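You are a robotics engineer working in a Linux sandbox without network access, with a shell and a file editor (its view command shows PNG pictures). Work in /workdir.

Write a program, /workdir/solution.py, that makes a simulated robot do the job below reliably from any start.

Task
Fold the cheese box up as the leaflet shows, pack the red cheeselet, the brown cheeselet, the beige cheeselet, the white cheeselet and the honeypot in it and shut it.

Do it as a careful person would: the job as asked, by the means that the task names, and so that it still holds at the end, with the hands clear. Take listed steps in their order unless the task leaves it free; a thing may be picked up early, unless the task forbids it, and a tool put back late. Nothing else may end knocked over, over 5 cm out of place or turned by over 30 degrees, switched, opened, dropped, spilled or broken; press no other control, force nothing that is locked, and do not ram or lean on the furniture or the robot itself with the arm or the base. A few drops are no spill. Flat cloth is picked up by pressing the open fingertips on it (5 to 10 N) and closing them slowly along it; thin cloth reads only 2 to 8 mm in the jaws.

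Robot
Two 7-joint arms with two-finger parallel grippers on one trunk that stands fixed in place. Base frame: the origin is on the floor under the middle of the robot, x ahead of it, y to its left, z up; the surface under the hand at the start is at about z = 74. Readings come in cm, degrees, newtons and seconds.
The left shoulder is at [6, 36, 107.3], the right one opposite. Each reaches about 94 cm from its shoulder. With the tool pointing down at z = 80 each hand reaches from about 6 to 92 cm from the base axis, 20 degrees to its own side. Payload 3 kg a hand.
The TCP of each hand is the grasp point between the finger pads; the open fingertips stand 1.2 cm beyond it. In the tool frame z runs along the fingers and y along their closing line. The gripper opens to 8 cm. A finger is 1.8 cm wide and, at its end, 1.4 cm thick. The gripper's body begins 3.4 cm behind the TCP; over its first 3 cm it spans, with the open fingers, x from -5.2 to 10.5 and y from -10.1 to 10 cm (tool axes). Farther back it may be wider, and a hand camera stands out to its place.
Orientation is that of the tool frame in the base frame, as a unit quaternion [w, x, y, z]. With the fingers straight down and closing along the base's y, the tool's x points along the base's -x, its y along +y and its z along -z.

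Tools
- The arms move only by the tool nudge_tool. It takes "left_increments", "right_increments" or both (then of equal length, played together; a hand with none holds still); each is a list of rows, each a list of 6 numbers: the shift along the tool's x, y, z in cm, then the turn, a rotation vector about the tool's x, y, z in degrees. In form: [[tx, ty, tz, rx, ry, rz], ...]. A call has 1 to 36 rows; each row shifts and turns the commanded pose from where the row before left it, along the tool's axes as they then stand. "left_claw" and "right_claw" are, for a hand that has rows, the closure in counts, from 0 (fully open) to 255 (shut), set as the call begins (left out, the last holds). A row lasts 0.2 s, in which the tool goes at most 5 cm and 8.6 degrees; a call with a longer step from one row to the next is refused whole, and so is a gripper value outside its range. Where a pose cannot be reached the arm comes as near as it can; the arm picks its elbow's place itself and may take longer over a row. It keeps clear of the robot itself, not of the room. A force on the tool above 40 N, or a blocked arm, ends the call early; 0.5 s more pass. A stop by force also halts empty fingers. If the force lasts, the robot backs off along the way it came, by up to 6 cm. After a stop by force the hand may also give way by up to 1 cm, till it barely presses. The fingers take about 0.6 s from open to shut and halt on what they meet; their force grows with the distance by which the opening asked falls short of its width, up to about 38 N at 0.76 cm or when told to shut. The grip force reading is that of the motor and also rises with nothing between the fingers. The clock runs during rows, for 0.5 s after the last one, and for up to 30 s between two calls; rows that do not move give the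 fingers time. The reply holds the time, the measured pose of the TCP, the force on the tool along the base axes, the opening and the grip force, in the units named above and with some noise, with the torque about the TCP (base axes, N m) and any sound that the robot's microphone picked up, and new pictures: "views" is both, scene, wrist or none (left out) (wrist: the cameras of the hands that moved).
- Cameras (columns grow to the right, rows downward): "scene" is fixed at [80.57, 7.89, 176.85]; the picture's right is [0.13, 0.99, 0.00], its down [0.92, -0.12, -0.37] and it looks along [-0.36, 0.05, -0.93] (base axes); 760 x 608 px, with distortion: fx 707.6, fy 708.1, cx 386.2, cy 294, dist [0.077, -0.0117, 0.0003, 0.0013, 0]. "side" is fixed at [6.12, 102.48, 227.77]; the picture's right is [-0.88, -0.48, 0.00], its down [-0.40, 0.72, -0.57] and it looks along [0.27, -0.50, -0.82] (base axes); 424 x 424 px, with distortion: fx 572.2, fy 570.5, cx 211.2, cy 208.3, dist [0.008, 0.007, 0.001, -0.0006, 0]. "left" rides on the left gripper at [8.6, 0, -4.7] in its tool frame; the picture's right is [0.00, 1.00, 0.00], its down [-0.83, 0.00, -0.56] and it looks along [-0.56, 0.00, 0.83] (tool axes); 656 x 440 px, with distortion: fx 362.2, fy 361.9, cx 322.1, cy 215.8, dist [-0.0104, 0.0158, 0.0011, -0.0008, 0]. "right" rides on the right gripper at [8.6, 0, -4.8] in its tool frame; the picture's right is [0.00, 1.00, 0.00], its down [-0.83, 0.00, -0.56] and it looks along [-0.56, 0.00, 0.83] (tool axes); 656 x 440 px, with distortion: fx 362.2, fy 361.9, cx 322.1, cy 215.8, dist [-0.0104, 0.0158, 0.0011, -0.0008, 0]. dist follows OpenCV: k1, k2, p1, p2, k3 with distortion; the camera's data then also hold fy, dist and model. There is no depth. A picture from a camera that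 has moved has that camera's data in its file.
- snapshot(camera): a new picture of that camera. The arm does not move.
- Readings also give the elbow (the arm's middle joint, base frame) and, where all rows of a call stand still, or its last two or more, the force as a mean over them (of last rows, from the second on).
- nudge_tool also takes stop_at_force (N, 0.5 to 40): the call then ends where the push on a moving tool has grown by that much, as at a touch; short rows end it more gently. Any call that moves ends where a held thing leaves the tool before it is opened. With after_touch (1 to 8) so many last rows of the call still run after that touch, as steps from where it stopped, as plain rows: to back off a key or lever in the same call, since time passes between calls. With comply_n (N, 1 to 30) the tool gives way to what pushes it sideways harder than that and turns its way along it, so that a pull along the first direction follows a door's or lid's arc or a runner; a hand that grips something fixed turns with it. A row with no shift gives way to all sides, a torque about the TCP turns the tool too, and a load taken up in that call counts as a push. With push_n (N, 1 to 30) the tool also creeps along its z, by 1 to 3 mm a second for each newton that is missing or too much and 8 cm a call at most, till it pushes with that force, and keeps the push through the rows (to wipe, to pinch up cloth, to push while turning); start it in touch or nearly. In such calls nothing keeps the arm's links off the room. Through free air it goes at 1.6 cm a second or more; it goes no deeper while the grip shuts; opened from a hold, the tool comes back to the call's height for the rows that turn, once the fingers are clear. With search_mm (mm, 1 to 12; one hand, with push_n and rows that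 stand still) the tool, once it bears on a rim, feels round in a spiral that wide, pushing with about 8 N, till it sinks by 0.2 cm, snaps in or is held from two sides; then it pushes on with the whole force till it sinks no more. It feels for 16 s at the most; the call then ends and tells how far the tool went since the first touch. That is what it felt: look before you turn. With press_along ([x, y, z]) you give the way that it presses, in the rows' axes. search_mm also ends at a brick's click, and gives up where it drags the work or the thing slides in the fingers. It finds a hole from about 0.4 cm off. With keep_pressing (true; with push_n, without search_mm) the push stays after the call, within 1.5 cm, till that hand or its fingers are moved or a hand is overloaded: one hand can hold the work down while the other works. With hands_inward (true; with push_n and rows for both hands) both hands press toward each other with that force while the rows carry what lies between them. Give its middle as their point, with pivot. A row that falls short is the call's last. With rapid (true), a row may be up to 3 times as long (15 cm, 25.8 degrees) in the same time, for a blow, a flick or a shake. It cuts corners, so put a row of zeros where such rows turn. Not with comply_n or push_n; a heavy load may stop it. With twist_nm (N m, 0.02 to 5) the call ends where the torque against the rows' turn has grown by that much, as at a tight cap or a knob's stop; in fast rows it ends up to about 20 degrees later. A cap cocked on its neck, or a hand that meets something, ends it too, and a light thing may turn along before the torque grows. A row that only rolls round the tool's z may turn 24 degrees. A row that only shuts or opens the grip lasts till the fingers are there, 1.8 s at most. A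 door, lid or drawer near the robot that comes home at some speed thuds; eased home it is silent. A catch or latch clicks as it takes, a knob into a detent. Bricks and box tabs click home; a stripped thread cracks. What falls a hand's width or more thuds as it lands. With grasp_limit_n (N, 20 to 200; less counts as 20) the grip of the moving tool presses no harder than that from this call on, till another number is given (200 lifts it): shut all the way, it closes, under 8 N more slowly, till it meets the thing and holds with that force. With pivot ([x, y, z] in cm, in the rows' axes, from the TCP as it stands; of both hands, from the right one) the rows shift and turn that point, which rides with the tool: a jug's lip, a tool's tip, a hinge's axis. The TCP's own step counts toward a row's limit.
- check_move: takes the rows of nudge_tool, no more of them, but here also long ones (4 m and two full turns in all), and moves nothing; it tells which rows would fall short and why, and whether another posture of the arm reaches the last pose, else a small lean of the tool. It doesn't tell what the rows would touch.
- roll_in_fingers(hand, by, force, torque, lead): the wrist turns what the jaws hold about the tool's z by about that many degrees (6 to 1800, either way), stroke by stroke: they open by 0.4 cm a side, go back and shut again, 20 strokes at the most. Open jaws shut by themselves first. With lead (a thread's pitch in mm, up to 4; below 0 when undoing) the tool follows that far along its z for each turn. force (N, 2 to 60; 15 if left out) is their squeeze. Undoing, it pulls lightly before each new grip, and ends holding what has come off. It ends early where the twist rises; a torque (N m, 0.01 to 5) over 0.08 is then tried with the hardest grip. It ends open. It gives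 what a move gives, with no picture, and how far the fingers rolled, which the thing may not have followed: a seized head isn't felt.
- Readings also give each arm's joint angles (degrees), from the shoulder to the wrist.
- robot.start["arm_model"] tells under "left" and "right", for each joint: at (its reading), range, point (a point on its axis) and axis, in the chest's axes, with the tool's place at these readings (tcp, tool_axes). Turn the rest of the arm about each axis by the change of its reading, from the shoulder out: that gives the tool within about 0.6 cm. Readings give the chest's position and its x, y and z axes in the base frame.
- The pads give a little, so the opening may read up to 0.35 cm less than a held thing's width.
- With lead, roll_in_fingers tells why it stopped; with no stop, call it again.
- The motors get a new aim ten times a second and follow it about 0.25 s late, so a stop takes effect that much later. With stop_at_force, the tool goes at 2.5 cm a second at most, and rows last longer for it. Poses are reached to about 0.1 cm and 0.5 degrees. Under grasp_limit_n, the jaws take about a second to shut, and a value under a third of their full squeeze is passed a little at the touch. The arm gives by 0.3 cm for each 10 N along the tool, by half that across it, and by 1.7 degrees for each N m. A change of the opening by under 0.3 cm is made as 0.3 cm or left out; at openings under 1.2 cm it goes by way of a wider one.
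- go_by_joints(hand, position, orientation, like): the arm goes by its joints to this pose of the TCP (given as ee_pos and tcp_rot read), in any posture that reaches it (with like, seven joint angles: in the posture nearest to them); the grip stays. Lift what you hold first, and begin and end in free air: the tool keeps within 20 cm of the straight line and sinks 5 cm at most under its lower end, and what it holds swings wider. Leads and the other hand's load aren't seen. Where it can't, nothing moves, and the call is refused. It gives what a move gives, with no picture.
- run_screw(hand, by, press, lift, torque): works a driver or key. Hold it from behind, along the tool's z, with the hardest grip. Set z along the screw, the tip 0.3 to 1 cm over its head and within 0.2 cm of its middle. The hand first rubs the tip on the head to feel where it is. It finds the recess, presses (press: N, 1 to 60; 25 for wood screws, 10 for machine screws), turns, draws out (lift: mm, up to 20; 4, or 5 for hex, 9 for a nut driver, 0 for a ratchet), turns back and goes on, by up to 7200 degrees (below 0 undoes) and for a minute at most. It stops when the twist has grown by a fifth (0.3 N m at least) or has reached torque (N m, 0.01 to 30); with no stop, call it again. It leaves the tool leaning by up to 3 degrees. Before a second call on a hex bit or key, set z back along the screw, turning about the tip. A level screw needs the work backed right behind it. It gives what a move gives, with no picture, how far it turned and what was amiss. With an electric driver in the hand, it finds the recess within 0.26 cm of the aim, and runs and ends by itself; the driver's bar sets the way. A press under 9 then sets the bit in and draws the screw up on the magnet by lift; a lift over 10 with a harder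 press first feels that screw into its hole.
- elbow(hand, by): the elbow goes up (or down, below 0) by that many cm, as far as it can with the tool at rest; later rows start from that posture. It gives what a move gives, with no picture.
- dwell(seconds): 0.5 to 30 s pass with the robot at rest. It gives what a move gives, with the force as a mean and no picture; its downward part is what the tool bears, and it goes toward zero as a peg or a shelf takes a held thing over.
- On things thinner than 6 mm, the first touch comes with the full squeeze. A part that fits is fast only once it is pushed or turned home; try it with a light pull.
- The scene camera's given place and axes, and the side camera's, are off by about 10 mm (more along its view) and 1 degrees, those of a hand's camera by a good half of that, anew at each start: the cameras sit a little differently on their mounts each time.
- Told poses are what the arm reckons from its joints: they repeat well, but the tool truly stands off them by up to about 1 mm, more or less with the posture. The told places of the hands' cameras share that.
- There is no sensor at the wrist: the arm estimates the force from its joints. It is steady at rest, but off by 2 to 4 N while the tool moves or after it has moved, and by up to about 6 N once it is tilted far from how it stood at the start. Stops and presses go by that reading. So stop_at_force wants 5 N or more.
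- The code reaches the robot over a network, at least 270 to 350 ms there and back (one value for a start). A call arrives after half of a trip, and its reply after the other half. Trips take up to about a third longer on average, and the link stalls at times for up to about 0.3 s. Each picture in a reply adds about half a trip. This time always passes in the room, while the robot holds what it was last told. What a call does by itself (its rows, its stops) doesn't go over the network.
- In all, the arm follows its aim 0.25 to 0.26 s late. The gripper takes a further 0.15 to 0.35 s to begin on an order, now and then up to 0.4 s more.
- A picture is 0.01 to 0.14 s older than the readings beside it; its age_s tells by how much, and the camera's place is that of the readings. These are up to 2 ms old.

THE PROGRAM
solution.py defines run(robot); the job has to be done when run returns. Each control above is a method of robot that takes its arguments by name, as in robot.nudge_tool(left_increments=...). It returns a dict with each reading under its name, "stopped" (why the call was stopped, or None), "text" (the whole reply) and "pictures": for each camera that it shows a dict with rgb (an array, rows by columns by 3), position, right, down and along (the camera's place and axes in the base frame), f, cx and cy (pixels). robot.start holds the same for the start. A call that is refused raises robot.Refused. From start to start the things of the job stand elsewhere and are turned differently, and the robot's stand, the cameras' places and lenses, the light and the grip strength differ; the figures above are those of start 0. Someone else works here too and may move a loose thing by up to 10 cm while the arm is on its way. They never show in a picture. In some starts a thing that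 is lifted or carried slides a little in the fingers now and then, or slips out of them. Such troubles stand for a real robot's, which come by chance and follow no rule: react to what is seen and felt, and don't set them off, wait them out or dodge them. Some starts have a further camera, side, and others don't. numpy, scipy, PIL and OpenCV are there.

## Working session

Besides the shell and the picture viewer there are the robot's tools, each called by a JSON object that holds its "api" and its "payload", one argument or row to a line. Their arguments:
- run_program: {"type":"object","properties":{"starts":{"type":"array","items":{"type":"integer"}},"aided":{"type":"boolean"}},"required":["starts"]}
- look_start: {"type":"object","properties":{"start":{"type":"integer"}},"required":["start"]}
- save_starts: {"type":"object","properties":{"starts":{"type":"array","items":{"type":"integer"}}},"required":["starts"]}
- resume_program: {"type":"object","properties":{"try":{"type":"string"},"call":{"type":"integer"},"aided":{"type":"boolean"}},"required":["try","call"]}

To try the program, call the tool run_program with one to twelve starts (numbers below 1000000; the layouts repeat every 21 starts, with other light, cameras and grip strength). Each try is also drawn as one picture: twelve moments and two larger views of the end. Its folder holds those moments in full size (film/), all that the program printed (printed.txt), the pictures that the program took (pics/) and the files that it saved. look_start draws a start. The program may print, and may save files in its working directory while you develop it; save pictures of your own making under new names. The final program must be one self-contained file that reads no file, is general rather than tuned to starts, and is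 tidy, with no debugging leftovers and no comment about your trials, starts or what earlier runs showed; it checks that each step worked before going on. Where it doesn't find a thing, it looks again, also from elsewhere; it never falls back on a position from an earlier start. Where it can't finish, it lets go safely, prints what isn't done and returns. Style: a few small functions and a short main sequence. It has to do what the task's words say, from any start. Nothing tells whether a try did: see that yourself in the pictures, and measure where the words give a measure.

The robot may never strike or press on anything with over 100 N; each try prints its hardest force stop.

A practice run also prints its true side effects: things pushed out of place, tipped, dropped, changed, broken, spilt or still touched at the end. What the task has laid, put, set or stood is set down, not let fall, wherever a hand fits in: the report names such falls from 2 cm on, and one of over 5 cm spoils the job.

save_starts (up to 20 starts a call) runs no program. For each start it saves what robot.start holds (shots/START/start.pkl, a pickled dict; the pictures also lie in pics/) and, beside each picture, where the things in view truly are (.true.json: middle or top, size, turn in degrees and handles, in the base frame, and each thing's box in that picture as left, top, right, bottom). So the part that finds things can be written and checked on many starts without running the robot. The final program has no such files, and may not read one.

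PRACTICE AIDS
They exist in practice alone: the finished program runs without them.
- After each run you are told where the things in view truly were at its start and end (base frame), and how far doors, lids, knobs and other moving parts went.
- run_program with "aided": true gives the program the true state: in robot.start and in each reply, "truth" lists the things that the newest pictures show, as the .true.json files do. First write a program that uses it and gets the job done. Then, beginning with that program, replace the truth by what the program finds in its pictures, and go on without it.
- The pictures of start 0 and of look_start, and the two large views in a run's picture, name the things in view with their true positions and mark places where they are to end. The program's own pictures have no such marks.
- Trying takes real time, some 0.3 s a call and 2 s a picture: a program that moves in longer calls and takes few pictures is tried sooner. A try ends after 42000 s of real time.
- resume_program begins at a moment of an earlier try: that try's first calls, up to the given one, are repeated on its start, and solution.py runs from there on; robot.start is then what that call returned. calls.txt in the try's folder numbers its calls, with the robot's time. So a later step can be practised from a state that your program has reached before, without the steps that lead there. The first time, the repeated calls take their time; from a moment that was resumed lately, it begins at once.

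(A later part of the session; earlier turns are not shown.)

{"api": "run_program", "payload": {
  "starts": [22,23,29,33,36,37,39],
  "aided": true
}}

```text
start 22: the program ran to its end; ended at 797 s after 354 calls; force stops 16, the hardest at 49 N; side effects: none; picture: runs/081_start22/film.png
truly, at the start (base frame, cm): cheese box middle [73.4, 0.7, 74.1], turned 169.0 degrees; red cheeselet middle [57.3, 19.3, 75.2], turned -98.0 degrees; cheese box inside top [73.4, 0.5, 74.3], turned 169.0 degrees; brown cheeselet middle [94.0, 27.3, 75.2], turned 25.0 degrees; beige cheeselet middle [68.1, 36.6, 75.2], turned -119.0 degrees; white cheeselet middle [47.9, -11.2, 75.2], turned -56.0 degrees; honeypot middle [49.9, -37.5, 75.5], turned 26.0 degrees; cheese box right lid wing middle [59.1, -20.0, 74.1], turned to 0.0 degrees (shut 90.0, open 0.0); cheese box right back ear middle [60.3, -8.5, 74.1], turned to 0.0 degrees (shut 90.0, open 0.0); cheese box lid middle [69.0, -21.6, 74.1], turned to 0.0 degrees (shut 90.0, open 0.0); cheese box right front ear middle [64.8, 14.4, 74.1], turned to -0.0 degrees (shut 90.0, open 0.0); cheese box lid flap middle [67.0, -32.0, 74.1], turned to 0.0 degrees (shut 90.0, open 0.0); cheese box back wall middle [71.2, -10.7, 74.1], turned to -0.0 degrees (shut 90.0, open 0.0); cheese box inner wall middle [76.8, 17.5, 74.1], turned to 0.0 degrees (shut 90.0, open 0.0); cheese box wall top middle [76.2, 14.8, 74.1], turned to -0.0 degrees (shut 90.0, open 0.0); cheese box right side middle [62.5, 2.8, 74.1], turned to 0.0 degrees (shut 90.0, open 0.0)
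truly, at the end (base frame, cm): cheese box middle [48.6, 1.3, 74.2], turned 171.0 degrees; red cheeselet middle [57.1, 37.1, 75.2], turned -98.0 degrees; cheese box inside top [48.6, 1.1, 74.3], turned 171.0 degrees; brown cheeselet middle [94.0, 27.3, 75.2], turned 25.0 degrees; beige cheeselet middle [68.1, 36.6, 75.2], turned -119.0 degrees; white cheeselet middle [58.7, -41.9, 75.2], turned -52.0 degrees; honeypot middle [49.0, -45.0, 75.5], turned 26.0 degrees; cheese box lid flap middle [43.4, -31.7, 74.2], turned to 0.0 degrees (shut 90.0, open 0.0); cheese box left lid wing middle [55.0, -23.1, 74.2], turned to 0.0 degrees (shut 90.0, open 0.0); cheese box lid middle [45.1, -21.2, 74.1], turned to 0.0 degrees (shut 90.0, open 0.0); cheese box inner wall middle [51.3, 18.2, 74.2], turned to -0.0 degrees (shut 90.0, open 0.0); cheese box wall top middle [50.9, 15.5, 74.2], turned to 0.0 degrees (shut 90.0, open 0.0); cheese box front wall middle [50.4, 12.8, 74.2], turned to 0.0 degrees (shut 90.0, open 0.0); cheese box right lid wing middle [35.0, -19.9, 74.2], turned to 0.0 degrees (shut 90.0, open 0.0); cheese box left back ear middle [57.8, -11.9, 74.2], turned to 0.0 degrees (shut 90.0, open 0.0); cheese box right front ear middle [39.5, 14.6, 74.2], turned to 0.0 degrees (shut 90.0, open 0.0)
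truly, parts that move: cheese box right lid wing turns from 90 (shut) to 0 (open) degrees: 0 at the start, 0 to 0 on the way, 0 at the end; cheese box right back ear turns from 90 (shut) to 0 (open) degrees: 0 at the start, 0 to 0.3 on the way, 0.3 at the end; cheese box lid turns from 90 (shut) to 0 (open) degrees: 0 at the start, 0 to 0 on the way, 0 at the end; cheese box right front ear turns from 90 (shut) to 0 (open) degrees: -0 at the start, -0 to -0 on the way, 0 at the end; cheese box lid flap turns from 90 (shut) to 0 (open) degrees: 0 at the start, 0 to 0 on the way, 0 at the end; cheese box back wall turns from 90 (shut) to 0 (open) degrees: -0 at the start, -0 to -0 on the way, -0 at the end; cheese box inner wall turns from 90 (shut) to 0 (open) degrees: 0 at the start, 0 to 0 on the way, -0 at the end; cheese box wall top turns from 90 (shut) to 0 (open) degrees: -0 at the start, -0 to -0 on the way, 0 at the end
(right hand): the force on the tool passed its limit at 44 N (the readings are from after the stop); the commanded pose is now the measured one).
To push the blank to its place: the right hand fell short (stopped in row 8 (right hand): the force on the tool passed its limit at 45 N (the readings are from after the stop); the commanded pose is now the measured one).
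To push the blank to its place: the right hand fell short (stopped in row 9 (right hand): the force on the tool passed its limit at 49 N (the readings are from after the stop); the commanded pose is now the measured one).
To push the blank to its place: the right hand fell short (stopped in row 8 (right hand): the force on the tool passed its limit at 47 N (the readings are from after the stop); the commanded pose is now the measured one).
To push the blank to its place: the right hand fell short (stopped in row 8 (right hand): the force on the tool passed its limit at 47 N (the readings are from after the stop); the commanded pose is now the measured one).
To push the blank to its place: the right hand fell short (stopped in row 8 (right hand): the force on the tool passed its limit at 44 N (the readings are from after the stop); the commanded pose is now the measured one).
To push the blank to its place: the right hand fell short (stopped in row 8 (right hand): the force on the tool passed its limit at 44 N (the readings are from after the stop); the commanded pose is now the measured one).
To push the blank to its place: the right hand fell short (stopped in row 8 (right hand): the force on the tool passed its limit at 47 N (the readings are from after the stop); the commanded pose is now the measured one).
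To push the blank to its place: the right hand fell short (stopped in row 8 (right hand): the force on the tool passed its limit at 45 N (the readings are from after the stop); the commanded pose is now the measured one).
To push the blank to its place: the right hand fell short (stopped in row 8 (right hand): the force on the tool passed its limit at 44 N (the readings are from after the stop); the commanded pose is now the measured one).
To push the blank to its place: the right hand fell short (stopped in row 8 (right hand): the force on the tool passed its limit at 46 N (the readings are from after the stop); the commanded pose is now the measured one).
Stopped: could not push the blank to its place. Not done: lay out the blank, fold the tray, fold the lid, pack the box, shut the box.

start 23: the program ran to its end; ended at 1069 s after 426 calls; force stops 0; side effects: none; picture: runs/081_start23/film.png
truly, at the start (base frame, cm): cheese box middle [61.6, -8.0, 74.1], turned 98.0 degrees; red cheeselet middle [62.2, 25.7, 75.2], turned 13.0 degrees; cheese box inside top [61.5, -8.0, 74.3], turned 98.0 degrees; brown cheeselet middle [73.4, 35.8, 75.2], turned 173.0 degrees; beige cheeselet middle [64.0, 42.8, 75.2], turned 20.0 degrees; white cheeselet middle [62.5, -36.9, 75.2], turned 119.0 degrees; honeypot middle [80.7, -35.4, 75.5], turned 146.0 degrees; cheese box left back ear middle [51.6, -20.5, 74.1], turned to 0.0 degrees (shut 90.0, open 0.0); cheese box back wall middle [50.1, -9.5, 74.1], turned to -0.0 degrees (shut 90.0, open 0.0); cheese box left side middle [63.1, -19.0, 74.1], turned to 0.0 degrees (shut 90.0, open 0.0); cheese box left lid wing middle [40.1, -21.0, 74.1], turned to 0.0 degrees (shut 90.0, open 0.0);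 cheese box lid middle [39.1, -11.0, 74.1], turned to -0.0 degrees (shut 90.0, open 0.0); cheese box right side middle [60.2, 3.1, 74.1], turned to 0.0 degrees (shut 90.0, open 0.0); cheese box right back ear middle [48.7, 1.5, 74.1], turned to 0.0 degrees (shut 90.0, open 0.0); cheese box left front ear middle [74.8, -17.4, 74.1], turned to -0.0 degrees (shut 90.0, open 0.0); cheese box right front ear middle [71.8, 4.6, 74.1], turned to -0.0 degrees (shut 90.0, open 0.0)
truly, at the end (base frame, cm): cheese box middle [55.5, 4.6, 74.1], turned -173.0 degrees; red cheeselet middle [55.9, 36.9, 75.2], turned 13.0 degrees; cheese box inside top [55.6, 4.5, 74.3], turned -173.0 degrees; brown cheeselet middle [73.4, 35.8, 75.2], turned 173.0 degrees; beige cheeselet middle [64.0, 42.8, 75.2], turned 20.0 degrees; white cheeselet middle [61.8, -45.2, 75.2], turned 117.0 degrees; honeypot middle [80.7, -35.4, 75.5], turned 146.0 degrees; cheese box wall top middle [54.5, 13.4, 79.1], turned to 87.1 degrees (shut 90.0, open 0.0); cheese box inner wall middle [54.5, 13.0, 76.7], turned to 92.0 degrees (shut 90.0, open 0.0); cheese box front wall middle [54.5, 13.8, 76.6], turned to 89.4 degrees (shut 90.0, open 0.0); cheese box left front ear middle [60.2, 14.1, 76.6], turned to 89.6 degrees (shut 90.0, open 0.0); cheese box right front ear middle [48.8, 12.7, 76.6], turned to 89.6 degrees (shut 90.0, open 0.0); cheese box left side middle [64.2, 5.7, 76.6], turned to 89.2 degrees (shut 90.0, open 0.0); cheese box right side middle [46.9, 3.6, 76.6], turned to 89.1 degrees (shut 90.0, open 0.0); cheese box left back ear middle [63.4, -5.2, 76.6], turned to 47.1 degrees (shut 90.0, open 0.0); cheese box right back ear middle [50.2, -6.8, 76.6], turned to 47.5 degrees (shut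 90.0, open 0.0)
truly, parts that move: cheese box left back ear turns from 90 (shut) to 0 (open) degrees: 0 at the start, -24.2 to 49.6 on the way, 47.1 at the end; cheese box back wall turns from 90 (shut) to 0 (open) degrees: -0 at the start, -3.2 to 18.7 on the way, 0.4 at the end; cheese box left side turns from 90 (shut) to 0 (open) degrees: 0 at the start, 0 to 146.3 on the way, 89.2 at the end; cheese box left lid wing turns from 90 (shut) to 0 (open) degrees: 0 at the start, 0 to 1.4 on the way, 1.3 at the end; cheese box lid turns from 90 (shut) to 0 (open) degrees: -0 at the start, -2.5 to 1.9 on the way, -1.2 at the end; cheese box right side turns from 90 (shut) to 0 (open) degrees: 0 at the start, 0 to 142.7 on the way, 89.1 at the end; cheese box right back ear turns from 90 (shut) to 0 (open) degrees: 0 at the start, -14.2 to 49.5 on the way, 47.5 at the end; cheese box left front ear turns from 90 (shut) to 0 (open) degrees: -0 at the start, -23.8 to 147.2 on the way, 89.6 at the end
To push the blank to its place: the fingers missed the white cheeselet.
To push the blank to its place: the white cheeselet is no longer where it was.
Stopped: it found no way there; nothing moved. Not done: fold the tray, fold the lid, pack the box, shut the box.

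start 29: the program ran to its end; ended at 2300 s after 960 calls; force stops 1, the hardest at 40 N; side effects: honeypot was let fall 3 cm into its place; picture: runs/081_start29/film.png
truly, at the start (base frame, cm): cheese box middle [65.2, 14.3, 74.1], turned -174.0 degrees; red cheeselet middle [85.6, 23.3, 75.2], turned 20.0 degrees; cheese box inside top [65.2, 14.2, 74.3], turned -174.0 degrees; brown cheeselet middle [72.4, 46.2, 75.2], turned 88.0 degrees; beige cheeselet middle [89.1, 32.8, 75.2], turned 125.0 degrees; white cheeselet middle [48.6, -15.6, 75.2], turned -147.0 degrees; honeypot middle [71.1, -33.7, 75.5], turned 9.0 degrees; cheese box right front ear middle [52.9, 24.8, 74.1], turned to -0.0 degrees (shut 90.0, open 0.0); cheese box inner wall middle [63.3, 31.4, 74.1], turned to 0.0 degrees (shut 90.0, open 0.0); cheese box right lid wing middle [57.6, -9.7, 74.1], turned to 0.0 degrees (shut 90.0, open 0.0); cheese box wall top middle [63.6, 28.7, 74.1], turned to -0.0 degrees (shut 90.0, open 0.0); cheese box front wall middle [63.9, 25.9, 74.1], turned to -0.0 degrees (shut 90.0, open 0.0); cheese box right back ear middle [55.4, 1.6, 74.1], turned to 0.0 degrees (shut 90.0, open 0.0); cheese box lid middle [67.6, -8.3, 74.1], turned to 0.0 degrees (shut 90.0, open 0.0); cheese box lid flap middle [68.7, -18.8, 74.1], turned to 0.0 degrees (shut 90.0, open 0.0); cheese box back wall middle [66.4, 2.8, 74.1], turned to -0.0 degrees (shut 90.0, open 0.0)
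truly, at the end (base frame, cm): cheese box middle [52.5, 3.6, 74.1], turned 178.0 degrees; red cheeselet middle [56.6, 7.2, 75.5], turned -22.0 degrees; cheese box inside top [52.5, 3.4, 74.3], turned 178.0 degrees; brown cheeselet middle [48.4, 7.7, 75.5], turned 159.0 degrees; beige cheeselet middle [56.0, -0.5, 75.5], turned 144.0 degrees; white cheeselet middle [48.7, -0.2, 75.5], turned 166.0 degrees; honeypot middle [78.0, -28.0, 76.1], turned 18.0 degrees; cheese box lid flap middle [51.5, -24.8, 88.0], turned to 46.9 degrees (shut 90.0, open 0.0); cheese box left lid wing middle [60.0, -16.6, 83.2], turned to 88.5 degrees (shut 90.0, open 0.0); cheese box lid middle [51.8, -17.1, 81.4], turned to -0.7 degrees (shut 90.0, open 0.0); cheese box right lid wing middle [43.7, -16.1, 83.2], turned to 92.6 degrees (shut 90.0, open 0.0); cheese box wall top middle [52.8, 12.4, 79.1], turned to 84.1 degrees (shut 90.0, open 0.0); cheese box front wall middle [52.8, 12.7, 76.6], turned to 89.4 degrees (shut 90.0, open 0.0); cheese box inner wall middle [52.7, 12.0, 76.7], turned to 95.0 degrees (shut 90.0, open 0.0); cheese box right front ear middle [47.0, 12.6, 76.6], turned to 89.6 degrees (shut 90.0, open 0.0); cheese box left front ear middle [58.5, 12.2, 76.6], turned to 89.6 degrees (shut 90.0, open 0.0)
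truly, parts that move: cheese box right front ear turns from 90 (shut) to 0 (open) degrees: -0 at the start, -26 to 145.7 on the way, 89.6 at the end; cheese box inner wall turns from 90 (shut) to 0 (open) degrees: 0 at the start, 0 to 109.5 on the way, 95 at the end; cheese box right lid wing turns from 90 (shut) to 0 (open) degrees: 0 at the start, -0.1 to 157.5 on the way, 92.6 at the end; cheese box wall top turns from 90 (shut) to 0 (open) degrees: -0 at the start, -0.1 to 97.1 on the way, 84.1 at the end; cheese box front wall turns from 90 (shut) to 0 (open) degrees: -0 at the start, -0.6 to 94.2 on the way, 89.4 at the end; cheese box right back ear turns from 90 (shut) to 0 (open) degrees: 0 at the start, -26.5 to 164.5 on the way, 95.4 at the end; cheese box lid turns from 90 (shut) to 0 (open) degrees: 0 at the start, -2.7 to 2.9 on the way, -0.7 at the end; cheese box lid flap turns from 90 (shut) to 0 (open) degrees: 0 at the start, 0 to 62.5 on the way, 46.9 at the end
To pack the brown cheeselet: the left hand fell short (stopped in row 17 (left hand): the held thing left the tool; the commanded pose is now the measured one).
To pack the honeypot: the fingers missed the honeypot.
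To pack the honeypot: the honeypot is no longer where it was.
To pack the honeypot: the right hand fell short (stopped in row 5 (right hand): the held thing left the tool; the commanded pose is now the measured one).
To pack the honeypot: the honeypot is no longer where it was.
To pack the honeypot: the honeypot is no longer where it was.
To pack the honeypot: the honeypot is no longer where it was.
Stopped: could not pack the honeypot. Not done: pack the box, shut the box.

start 33: the program ran to its end; ended at 1960 s after 745 calls; force stops 0; side effects: none; picture: runs/081_start33/film.png
truly, at the start (base frame, cm): cheese box middle [64.5, 24.9, 74.1], turned 96.0 degrees; red cheeselet middle [52.5, 48.1, 75.2], turned -140.0 degrees; cheese box inside top [64.4, 24.8, 74.3], turned 96.0 degrees; brown cheeselet middle [68.9, 60.3, 75.2], turned 61.0 degrees; beige cheeselet middle [68.2, 46.1, 75.2], turned 70.0 degrees; white cheeselet middle [75.3, -17.7, 75.2], turned 48.0 degrees; honeypot middle [37.3, -9.9, 75.5], turned 127.0 degrees; cheese box left back ear middle [54.1, 12.6, 74.1], turned to 0.0 degrees (shut 90.0, open 0.0); cheese box left side middle [65.7, 13.8, 74.1], turned to 0.0 degrees (shut 90.0, open 0.0); cheese box left lid wing middle [42.6, 12.4, 74.1], turned to 0.0 degrees (shut 90.0, open 0.0); cheese box right lid wing middle [40.6, 32.6, 74.1], turned to 0.0 degrees (shut 90.0, open 0.0); cheese box back wall middle [53.0, 23.7, 74.1], turned to -0.0 degrees (shut 90.0, open 0.0); cheese box left front ear middle [77.3, 15.0, 74.1], turned to -0.0 degrees (shut 90.0, open 0.0); cheese box lid middle [41.9, 22.5, 74.1], turned to 0.0 degrees (shut 90.0, open 0.0); cheese box right back ear middle [51.9,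 34.7, 74.1], turned to 0.0 degrees (shut 90.0, open 0.0); cheese box lid flap middle [31.3, 21.5, 74.1], turned to 0.0 degrees (shut 90.0, open 0.0)
truly, at the end (base frame, cm): cheese box middle [51.8, 3.3, 74.1], turned 179.0 degrees; red cheeselet middle [56.1, 7.1, 75.5], turned 172.0 degrees; cheese box inside top [51.8, 3.1, 74.3], turned 179.0 degrees; brown cheeselet middle [48.4, 7.1, 75.5], turned 105.0 degrees; beige cheeselet middle [55.7, -0.8, 75.5], turned 113.0 degrees; white cheeselet middle [48.0, -0.2, 75.5], turned 62.0 degrees; honeypot middle [51.9, 3.4, 75.8], turned 127.0 degrees; cheese box wall top middle [51.9, 12.1, 79.1], turned to 84.1 degrees (shut 90.0, open 0.0); cheese box front wall middle [51.9, 12.5, 76.6], turned to 89.4 degrees (shut 90.0, open 0.0); cheese box inner wall middle [51.9, 11.7, 76.7], turned to 95.0 degrees (shut 90.0, open 0.0); cheese box right front ear middle [46.2, 12.2, 76.6], turned to 89.6 degrees (shut 90.0, open 0.0); cheese box left front ear middle [57.7, 12.0, 76.6], turned to 89.6 degrees (shut 90.0, open 0.0); cheese box lid flap middle [51.9, 11.3, 76.4], turned to 85.1 degrees (shut 90.0, open 0.0); cheese box back wall middle [51.6, -6.0, 76.6], turned to 87.6 degrees (shut 90.0, open 0.0); cheese box left back ear middle [57.5, -5.7, 76.6], turned to 89.6 degrees (shut 90.0, open 0.0); cheese box right back ear middle [45.7, -5.5, 76.6], turned to 89.4 degrees (shut 90.0, open 0.0)
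truly, parts that move: cheese box left back ear turns from 90 (shut) to 0 (open) degrees: 0 at the start, -23.5 to 166.1 on the way, 89.6 at the end; cheese box left side turns from 90 (shut) to 0 (open) degrees: 0 at the start, 0 to 146 on the way, 89.6 at the end; cheese box left lid wing turns from 90 (shut) to 0 (open) degrees: 0 at the start, -0.3 to 156.5 on the way, 91.2 at the end; cheese box right lid wing turns from 90 (shut) to 0 (open) degrees: 0 at the start, -0.3 to 156 on the way, 91.2 at the end; cheese box back wall turns from 90 (shut) to 0 (open) degrees: -0 at the start, -4 to 90.6 on the way, 87.6 at the end; cheese box left front ear turns from 90 (shut) to 0 (open) degrees: -0 at the start, -23.1 to 150.8 on the way, 89.6 at the end; cheese box lid turns from 90 (shut) to 0 (open) degrees: 0 at the start, -2.5 to 94.6 on the way, 94.6 at the end; cheese box right back ear turns from 90 (shut) to 0 (open) degrees: 0 at the start, -41.1 to 162.8 on the way, 89.4 at the end
To pack the red cheeselet: the left hand fell short (stopped in row 5 (left hand): the held thing left the tool; the commanded pose is now the measured one).
To pack the red cheeselet: the red cheeselet is no longer where it was.
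To pack the brown cheeselet: the left hand fell short (out of reach).
The box is folded, packed and shut.

start 36: the program ran to its end; ended at 1847 s after 735 calls; force stops 0; side effects: none; picture: runs/081_start36/film.png
truly, at the start (base frame, cm): cheese box middle [51.5, 5.8, 74.1], turned 3.0 degrees; red cheeselet middle [44.6, 47.6, 75.2], turned 106.0 degrees; cheese box inside top [51.5, 6.0, 74.3], turned 3.0 degrees; brown cheeselet middle [63.6, 48.2, 75.2], turned 24.0 degrees; beige cheeselet middle [75.3, 31.6, 75.2], turned 150.0 degrees; white cheeselet middle [60.9, -23.9, 75.2], turned -144.0 degrees; honeypot middle [79.2, -22.6, 75.5], turned 165.0 degrees; cheese box lid flap middle [50.0, 39.1, 74.1], turned to 0.0 degrees (shut 90.0, open 0.0); cheese box right front ear middle [63.1, -5.4, 74.1], turned to -0.0 degrees (shut 90.0, open 0.0); cheese box lid middle [50.5, 28.5, 74.1], turned to 0.0 degrees (shut 90.0, open 0.0); cheese box left lid wing middle [40.4, 28.4, 74.1], turned to 0.0 degrees (shut 90.0, open 0.0); cheese box right lid wing middle [60.6, 29.3, 74.1], turned to 0.0 degrees (shut 90.0, open 0.0); cheese box inner wall middle [52.2, -11.3, 74.1], turned to 0.0 degrees (shut 90.0, open 0.0); cheese box wall top middle [52.1, -8.6, 74.1], turned to -0.0 degrees (shut 90.0, open 0.0); cheese box front wall middle [52.0, -5.8, 74.1], turned to -0.0 degrees (shut 90.0, open 0.0); cheese box back wall middle [51.0, 17.4, 74.1], turned to -0.0 degrees (shut 90.0, open 0.0)
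truly, at the end (base frame, cm): cheese box middle [52.1, -3.4, 74.1], turned -1.0 degrees; red cheeselet middle [56.3, -7.4, 75.5], turned 149.0 degrees; cheese box inside top [52.1, -3.2, 74.3], turned -1.0 degrees; brown cheeselet middle [48.2, -7.3, 75.5], turned -21.0 degrees; beige cheeselet middle [56.1, 0.5, 75.5], turned 105.0 degrees; white cheeselet middle [48.4, 0.6, 75.5], turned -100.0 degrees; honeypot middle [52.1, -3.7, 75.8], turned 165.0 degrees; cheese box wall top middle [51.9, -12.2, 79.1], turned to 83.7 degrees (shut 90.0, open 0.0); cheese box front wall middle [51.9, -12.5, 76.6], turned to 89.5 degrees (shut 90.0, open 0.0); cheese box inner wall middle [51.9, -11.8, 76.7], turned to 95.4 degrees (shut 90.0, open 0.0); cheese box right front ear middle [57.7, -12.3, 76.6], turned to 89.6 degrees (shut 90.0, open 0.0); cheese box left front ear middle [46.2, -12.1, 76.6], turned to 89.6 degrees (shut 90.0, open 0.0); cheese box lid flap middle [52.0, -11.4, 76.4], turned to 85.1 degrees (shut 90.0, open 0.0); cheese box back wall middle [52.3, 5.9, 76.6], turned to 87.6 degrees (shut 90.0, open 0.0); cheese box left back ear middle [46.4, 5.6, 76.6], turned to 89.4 degrees (shut 90.0, open 0.0); cheese box right back ear middle [58.2, 5.3, 76.6], turned to 89.6 degrees (shut 90.0, open 0.0)
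truly, parts that move: cheese box lid flap turns from 90 (shut) to 0 (open) degrees: 0 at the start, 0 to 100 on the way, 85.1 at the end; cheese box right front ear turns from 90 (shut) to 0 (open) degrees: -0 at the start, -27 to 146 on the way, 89.6 at the end; cheese box lid turns from 90 (shut) to 0 (open) degrees: 0 at the start, -2.5 to 94.6 on the way, 94.6 at the end; cheese box left lid wing turns from 90 (shut) to 0 (open) degrees: 0 at the start, -0.1 to 158.7 on the way, 92.7 at the end; cheese box right lid wing turns from 90 (shut) to 0 (open) degrees: 0 at the start, -0.1 to 157.5 on the way, 91.8 at the end; cheese box inner wall turns from 90 (shut) to 0 (open) degrees: 0 at the start, 0 to 109.7 on the way, 95.4 at the end; cheese box wall top turns from 90 (shut) to 0 (open) degrees: -0 at the start, -0.1 to 98.1 on the way, 83.7 at the end; cheese box front wall turns from 90 (shut) to 0 (open) degrees: -0 at the start, -2.1 to 93.8 on the way, 89.5 at the end
To pack the red cheeselet: the left hand fell short (stopped in row 5 (left hand): the held thing left the tool; the commanded pose is now the measured one).
To pack the white cheeselet: the right hand fell short (stopped in row 5 (right hand): the held thing left the tool; the commanded pose is now the measured one).
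The box is folded, packed and shut.

start 37: the program ran to its end; ended at 1751 s after 687 calls; force stops 1, the hardest at 40 N; side effects: none; picture: runs/081_start37/film.png
truly, at the start (base frame, cm): cheese box middle [57.7, -15.8, 74.1], turned -34.0 degrees; red cheeselet middle [54.2, 25.7, 75.2], turned 112.0 degrees; cheese box inside top [57.8, -15.7, 74.3], turned -34.0 degrees; brown cheeselet middle [66.4, 24.5, 75.2], turned 130.0 degrees; beige cheeselet middle [93.8, 25.4, 75.2], turned -10.0 degrees; white cheeselet middle [76.9, -35.9, 75.2], turned 149.0 degrees; honeypot middle [70.9, -47.1, 75.5], turned 106.0 degrees; cheese box left lid wing middle [62.1, 9.0, 74.1], turned to 0.0 degrees (shut 90.0, open 0.0); cheese box lid flap middle [76.3, 11.9, 74.1], turned to 0.0 degrees (shut 90.0, open 0.0); cheese box lid middle [70.4, 3.1, 74.1], turned to 0.0 degrees (shut 90.0, open 0.0); cheese box wall top middle [49.7, -27.8, 74.1], turned to -0.0 degrees (shut 90.0, open 0.0); cheese box front wall middle [51.2, -25.5, 74.1], turned to -0.0 degrees (shut 90.0, open 0.0); cheese box inner wall middle [48.2, -30.1, 74.1], turned to 0.0 degrees (shut 90.0, open 0.0); cheese box left front ear middle [42.0, -19.4, 74.1], turned to -0.0 degrees (shut 90.0, open 0.0); cheese box right front ear middle [60.4, -31.7, 74.1], turned to -0.0 degrees (shut 90.0, open 0.0); cheese box left back ear middle [54.9, 0.0, 74.1], turned to 0.0 degrees (shut 90.0, open 0.0)
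truly, at the end (base frame, cm): cheese box middle [54.8, -4.4, 74.1], turned -3.0 degrees; red cheeselet middle [58.4, -8.4, 75.5], turned 156.0 degrees; cheese box inside top [54.8, -4.3, 74.3], turned -3.0 degrees; brown cheeselet middle [50.8, -8.0, 75.5], turned 83.0 degrees; beige cheeselet middle [98.7, 21.4, 75.2], turned -9.0 degrees; white cheeselet middle [76.9, -35.9, 75.2], turned 149.0 degrees; honeypot middle [70.9, -47.1, 75.5], turned 106.0 degrees; cheese box lid flap middle [56.1, 23.3, 88.7], turned to 47.2 degrees (shut 90.0, open 0.0); cheese box left lid wing middle [47.6, 15.5, 83.6], turned to 94.4 degrees (shut 90.0, open 0.0); cheese box lid middle [55.7, 15.9, 81.8], turned to -1.0 degrees (shut 90.0, open 0.0); cheese box right lid wing middle [64.0, 14.7, 83.6], turned to 87.2 degrees (shut 90.0, open 0.0); cheese box wall top middle [54.4, -13.3, 79.1], turned to 82.4 degrees (shut 90.0, open 0.0); cheese box front wall middle [54.4, -13.6, 76.6], turned to 89.5 degrees (shut 90.0, open 0.0); cheese box inner wall middle [54.4, -12.9, 76.7], turned to 96.7 degrees (shut 90.0, open 0.0); cheese box left front ear middle [48.6, -13.0, 76.7], turned to 89.6 degrees (shut 90.0, open 0.0); cheese box right front ear middle [60.1, -13.5, 76.6], turned to 89.6 degrees (shut 90.0, open 0.0)
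truly, parts that move: cheese box left lid wing turns from 90 (shut) to 0 (open) degrees: 0 at the start, -0.3 to 160.4 on the way, 94.4 at the end; cheese box lid flap turns from 90 (shut) to 0 (open) degrees: 0 at the start, 0 to 62.3 on the way, 47.2 at the end; cheese box lid turns from 90 (shut) to 0 (open) degrees: 0 at the start, -2.7 to 3 on the way, -1 at the end; cheese box wall top turns from 90 (shut) to 0 (open) degrees: -0 at the start, -0.1 to 95.6 on the way, 82.4 at the end; cheese box front wall turns from 90 (shut) to 0 (open) degrees: -0 at the start, -0.5 to 94.6 on the way, 89.5 at the end; cheese box inner wall turns from 90 (shut) to 0 (open) degrees: 0 at the start, 0 to 106.7 on the way, 96.7 at the end; cheese box left front ear turns from 90 (shut) to 0 (open) degrees: -0 at the start, -18.9 to 146.3 on the way, 89.6 at the end; cheese box right front ear turns from 90 (shut) to 0 (open) degrees: -0 at the start, -24.8 to 145.6 on the way, 89.6 at the end
To pack the beige cheeselet: the fingers missed the beige cheeselet.
To pack the beige cheeselet: the beige cheeselet is no longer where it was.
To pack the beige cheeselet: the left hand fell short (out of reach).
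To pack the beige cheeselet: the left hand fell short (out of reach).
To pack the beige cheeselet: the left hand fell short (out of reach).
To pack the beige cheeselet: the left hand fell short (out of reach).
Stopped: could not pack the beige cheeselet. Not done: pack the box, shut the box.

start 39: the program ran to its end; ended at 1938 s after 773 calls; force stops 3, the hardest at 40 N; side effects: none; picture: runs/081_start39/film.png
truly, at the start (base frame, cm): cheese box middle [50.7, 10.7, 74.1], turned 126.0 degrees; red cheeselet middle [82.5, 25.5, 75.2], turned 151.0 degrees; cheese box inside top [50.6, 10.6, 74.3], turned 126.0 degrees; brown cheeselet middle [62.9, 37.0, 75.2], turned 38.0 degrees; beige cheeselet middle [71.3, 28.0, 75.2], turned 90.0 degrees; white cheeselet middle [58.2, -26.5, 75.2], turned 92.0 degrees; honeypot middle [69.4, -23.4, 75.5], turned -74.0 degrees; cheese box left back ear middle [47.9, -5.1, 74.1], turned to 0.0 degrees (shut 90.0, open 0.0); cheese box right front ear middle [53.7, 26.6, 74.1], turned to -0.0 degrees (shut 90.0, open 0.0); cheese box right side middle [44.2, 19.7, 74.1], turned to 0.0 degrees (shut 90.0, open 0.0); cheese box left lid wing middle [38.0, -11.1, 74.1], turned to 0.0 degrees (shut 90.0, open 0.0); cheese box front wall middle [60.1, 17.5, 74.1], turned to -0.0 degrees (shut 90.0, open 0.0); cheese box wall top middle [62.4, 19.2, 74.1], turned to -0.0 degrees (shut 90.0, open 0.0); cheese box left side middle [57.2, 1.7, 74.1], turned to -0.0 degrees (shut 90.0, open 0.0); cheese box inner wall middle [64.6, 20.8, 74.1], turned to 0.0 degrees (shut 90.0, open 0.0); cheese box right back ear middle [34.8, 12.8, 74.1], turned to 0.0 degrees (shut 90.0, open 0.0)
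truly, at the end (base frame, cm): cheese box middle [51.2, 3.5, 74.1], turned 177.0 degrees; red cheeselet middle [55.5, 7.3, 75.5], turned 103.0 degrees; cheese box inside top [51.2, 3.3, 74.3], turned 177.0 degrees; brown cheeselet middle [47.3, 7.8, 75.5], turned 79.0 degrees; beige cheeselet middle [54.8, -0.7, 75.5], turned 131.0 degrees; white cheeselet middle [47.3, -0.1, 75.5], turned 44.0 degrees; honeypot middle [51.1, 3.2, 75.8], turned -17.0 degrees; cheese box wall top middle [51.8, 12.4, 79.1], turned to 83.9 degrees (shut 90.0, open 0.0); cheese box front wall middle [51.8, 12.7, 76.6], turned to 89.5 degrees (shut 90.0, open 0.0); cheese box inner wall middle [51.7, 12.0, 76.7], turned to 95.6 degrees (shut 90.0, open 0.0); cheese box right front ear middle [46.1, 12.7, 76.6], turned to 89.6 degrees (shut 90.0, open 0.0); cheese box left front ear middle [57.5, 12.0, 76.6], turned to 89.6 degrees (shut 90.0, open 0.0); cheese box lid flap middle [51.7, 11.5, 76.4], turned to 84.6 degrees (shut 90.0, open 0.0); cheese box back wall middle [50.7, -5.7, 76.6], turned to 87.5 degrees (shut 90.0, open 0.0); cheese box left back ear middle [56.6, -5.7, 76.6], turned to 89.4 degrees (shut 90.0, open 0.0); cheese box lid middle [51.2, 2.8, 78.7], turned to 94.6 degrees (shut 90.0, open 0.0)
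truly, parts that move: cheese box left back ear turns from 90 (shut) to 0 (open) degrees: 0 at the start, -27.8 to 162.7 on the way, 89.4 at the end; cheese box right front ear turns from 90 (shut) to 0 (open) degrees: -0 at the start, -28.7 to 148.2 on the way, 89.6 at the end; cheese box right side turns from 90 (shut) to 0 (open) degrees: 0 at the start, 0 to 148.4 on the way, 90 at the end; cheese box left lid wing turns from 90 (shut) to 0 (open) degrees: 0 at the start, -0.1 to 150.4 on the way, 87.9 at the end; cheese box front wall turns from 90 (shut) to 0 (open) degrees: -0 at the start, -0.8 to 94.2 on the way, 89.5 at the end; cheese box wall top turns from 90 (shut) to 0 (open) degrees: -0 at the start, -0.1 to 97.9 on the way, 83.9 at the end; cheese box left side turns from 90 (shut) to 0 (open) degrees: -0 at the start, -0 to 147.5 on the way, 89.8 at the end; cheese box inner wall turns from 90 (shut) to 0 (open) degrees: 0 at the start, 0 to 110.7 on the way, 95.6 at the end
To push the blank to its place: the right hand fell short (stopped in row 30 (right hand): the force on the tool passed its limit at 40 N (the readings are from after the stop); the commanded pose is now the measured one).
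The box is folded, packed and shut.
```

```bash
cd /workdir; dev/q 081_start22 1500 | head -12; dev/l 081_start22 150 175 220
```

```text
== 081_start22
> set_aside white
PRINT To push the blank to its place: the fingers missed the white. #28 [73.4 0.5 168.7] ; set_aside white #46 [73.5 0.6 168.7] ; set_aside honeypot #64 [73.4 0.5 168.7] ; set_aside red #82 [73.4 0.5 168.7] ; push_blank #94 [70. 1.8 149.4] ; push_blank #105 [63.2 7.3 138.8] ; set_aside honeypot #123 [63.3 7.3 138.8] ; push_blank #134 [56.2 -1. 149.3] ; push_blank #146 [48.6 1.1 171.1] ; push_blank
#151 R 17 tip [-15.47 11.08 -0.15] F [-4.8 0.6 -0.7] g0.00/0 LIMIT r
PRINT To push the blank to its place: the right hand fell short (stopped in row 8 (right hand): the force on the tool passed its limit at 44 N (the readings are from after the stop); the commanded pose is now the measured one). #159 [48.6 1.2 171.2] ; push_blank
#164 R 17 tip [-15.67 11.04 -0.02] F [-0.7 0. -0.8] g0.09/0 LIMIT r
PRINT To push the blank to its place: the right hand fell short (stopped in row 9 (right hand): the force on the tool passed its limit at 47 N (the readings are from after the stop); the commanded pose is now the measured one). #172 [48.6 1.1 171.2] ; push_blank
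#177 R 17 tip [-15.46 11.06 -0.18] F [-5.8 1.4 -3.1] g0.00/0 LIMIT r
PRINT To push the blank to its place: the right hand fell short (stopped in row 8 (right hand): the force on the tool passed its limit at 44 N (the readings are from after the stop); the commanded pose is now the measured one). #185 [48.6 1.1 171.1] ; push_blank
#190 R 17 tip [-15.47 11.05 -0.12] F [-5.2 1.7 0.4] g0.00/0 LIMIT r
PRINT To push the blank to its place: the right hand fell short (stopped in row 8 (right hand): the force on the tool passed its limit at 43 N (the readings are from after the stop); the commanded pose is now the measured one). #198 [48.6 1.2 171.1] ; push_blank
#203 R 17 tip [-15.69 11.03 -0.09] F [-1.3 -0.9 -1.5] g0.09/0 LIMIT r
#150 t336 R 16 [-15.63 10.97 -0.59] err [0.02 -0.03 -0.05] r0.1 F [-0.5 -0.9 -1.4] g0.00/29 oF [0. -0.4 0.] 
#151 t338 R 17 [-15.47 11.08 -0.15] err [-4.57 -0.69 -0.59] r2.2 F [-4.8 0.6 -0.7] g0.00/0 oF [-0.3 -0.3 -0.6] LIMIT8
#152 t340 R 1 [-16.11 11.18 -0.14] err [-0.63 0.1 0.01] r0.2 F [-14.4 3.5 2.7] g1.29/0 oF [-0.2 -0.9 -0.2] 
#153 t342 R 5 [-15.08 11.05 4.87] err [0.19 -0.03 0.02] r0.3 F [-0.4 -0.5 -2.] g1.50/0 oF [0.2 -1.5 -0.1] 
#154 t343 R 1 [-15.16 11.12 6.97] err [0.11 0.05 -0.03] r0.3 F [-0.4 -0.8 -1.8] g1.50/0 oF [0.1 -0.2 0.4] 
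#155 t345 R 4 [-15.28 11.14 24.06] err [-0. 0.06 0.06] r0.4 F [-1.1 -1.1 -0.1] g1.50/0 oF [-0.3 0.1 1.] 
#156 t347 R 8 [8.68 33.3 30.16] err [0.03 0.1 0.16] r0.3 F [-1.5 -0.9 -1.9] g8.01/0 oF [-1.6 -1.5 -0.1] 
#160 t358 R 9 [-15.69 10.95 7.05] err [-0.04 -0.06 0.05] r0.4 F [-0.1 -0.2 -0.4] g0.00/30 oF [-0.6 -0.4 0.] 
#161 t360 R 2 [-15.7 10.95 1.01] err [-0.04 -0.05 0.01] r0.4 F [-0.5 -0.9 -0.7] g0.00/29 oF [-0. -0.8 0.4] 
#162 t361 R 5 [-15.72 10.96 0.32] err [-0.06 -0.04 0.03] r0.5 F [-1.5 0.2 -0.8] g0.00/29 oF [-0.1 -0.8 0.] 
#163 t366 R 16 [-15.73 10.99 -0.42] err [-0.06 -0. 0.09] r0.5 F [-0.6 -0.2 -2.4] g0.00/29 oF [-0.4 -0.6 0.] 
#164 t368 R 17 [-15.67 11.04 -0.02] err [-4.77 -0.73 -0.46] r2.5 F [-0.7 0. -0.8] g0.09/0 oF [-0.7 0.6 -1.] LIMIT9
#165 t370 R 1 [-16.15 11.11 0.01] err [-0.48 0.06 0.03] r0.2 F [-17.1 2.6 1.3] g1.38/0 oF [-0.1 -0.1 -0.7] 
#166 t372 R 6 [-15.17 11.01 4.96] err [0.28 -0.03 -0.02] r0.3 F [0.7 -1.1 -1.2] g1.60/0 oF [-0.8 -1.2 -0.2] 
#167 t374 R 1 [-15.22 11.04 6.95] err [0.23 -0.01 -0.05] r0.3 F [0.3 -0.3 -2.] g1.60/0 oF [-0.1 -0.7 -0.9] 
#168 t375 R 4 [-15.39 11.05 23.99] err [0.06 0.01 -0.01] r0.5 F [-0.1 -0.3 -2.7] g1.60/0 oF [-0.1 -0.6 -0.6] 
#169 t378 R 8 [8.66 33.07 30.03] err [0.03 -0.15 0.03] r0.5 F [-0.5 -0.1 -1.1] g7.97/0 oF [0.1 -0.9 -0.5] 
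#173 t388 R 9 [-15.7 10.96 7.01] err [-0.04 -0.04 0.01] r0.2 F [0.3 -0. -0.7] g0.00/20 oF [-0.6 -0.4 0.1] 
#174 t390 R 2 [-15.63 10.97 1.] err [0.02 -0.03 0.] r0.2 F [-0.1 -1. -0.6] g0.00/20 oF [-0.1 -0.5 1.] 
#175 t392 R 5 [-15.64 11.01 0.33] err [0.02 0.01 0.03] r0.2 F [0.3 -0.6 -1.6] g0.00/20 oF [0.4 -0.4 0.8] 
```

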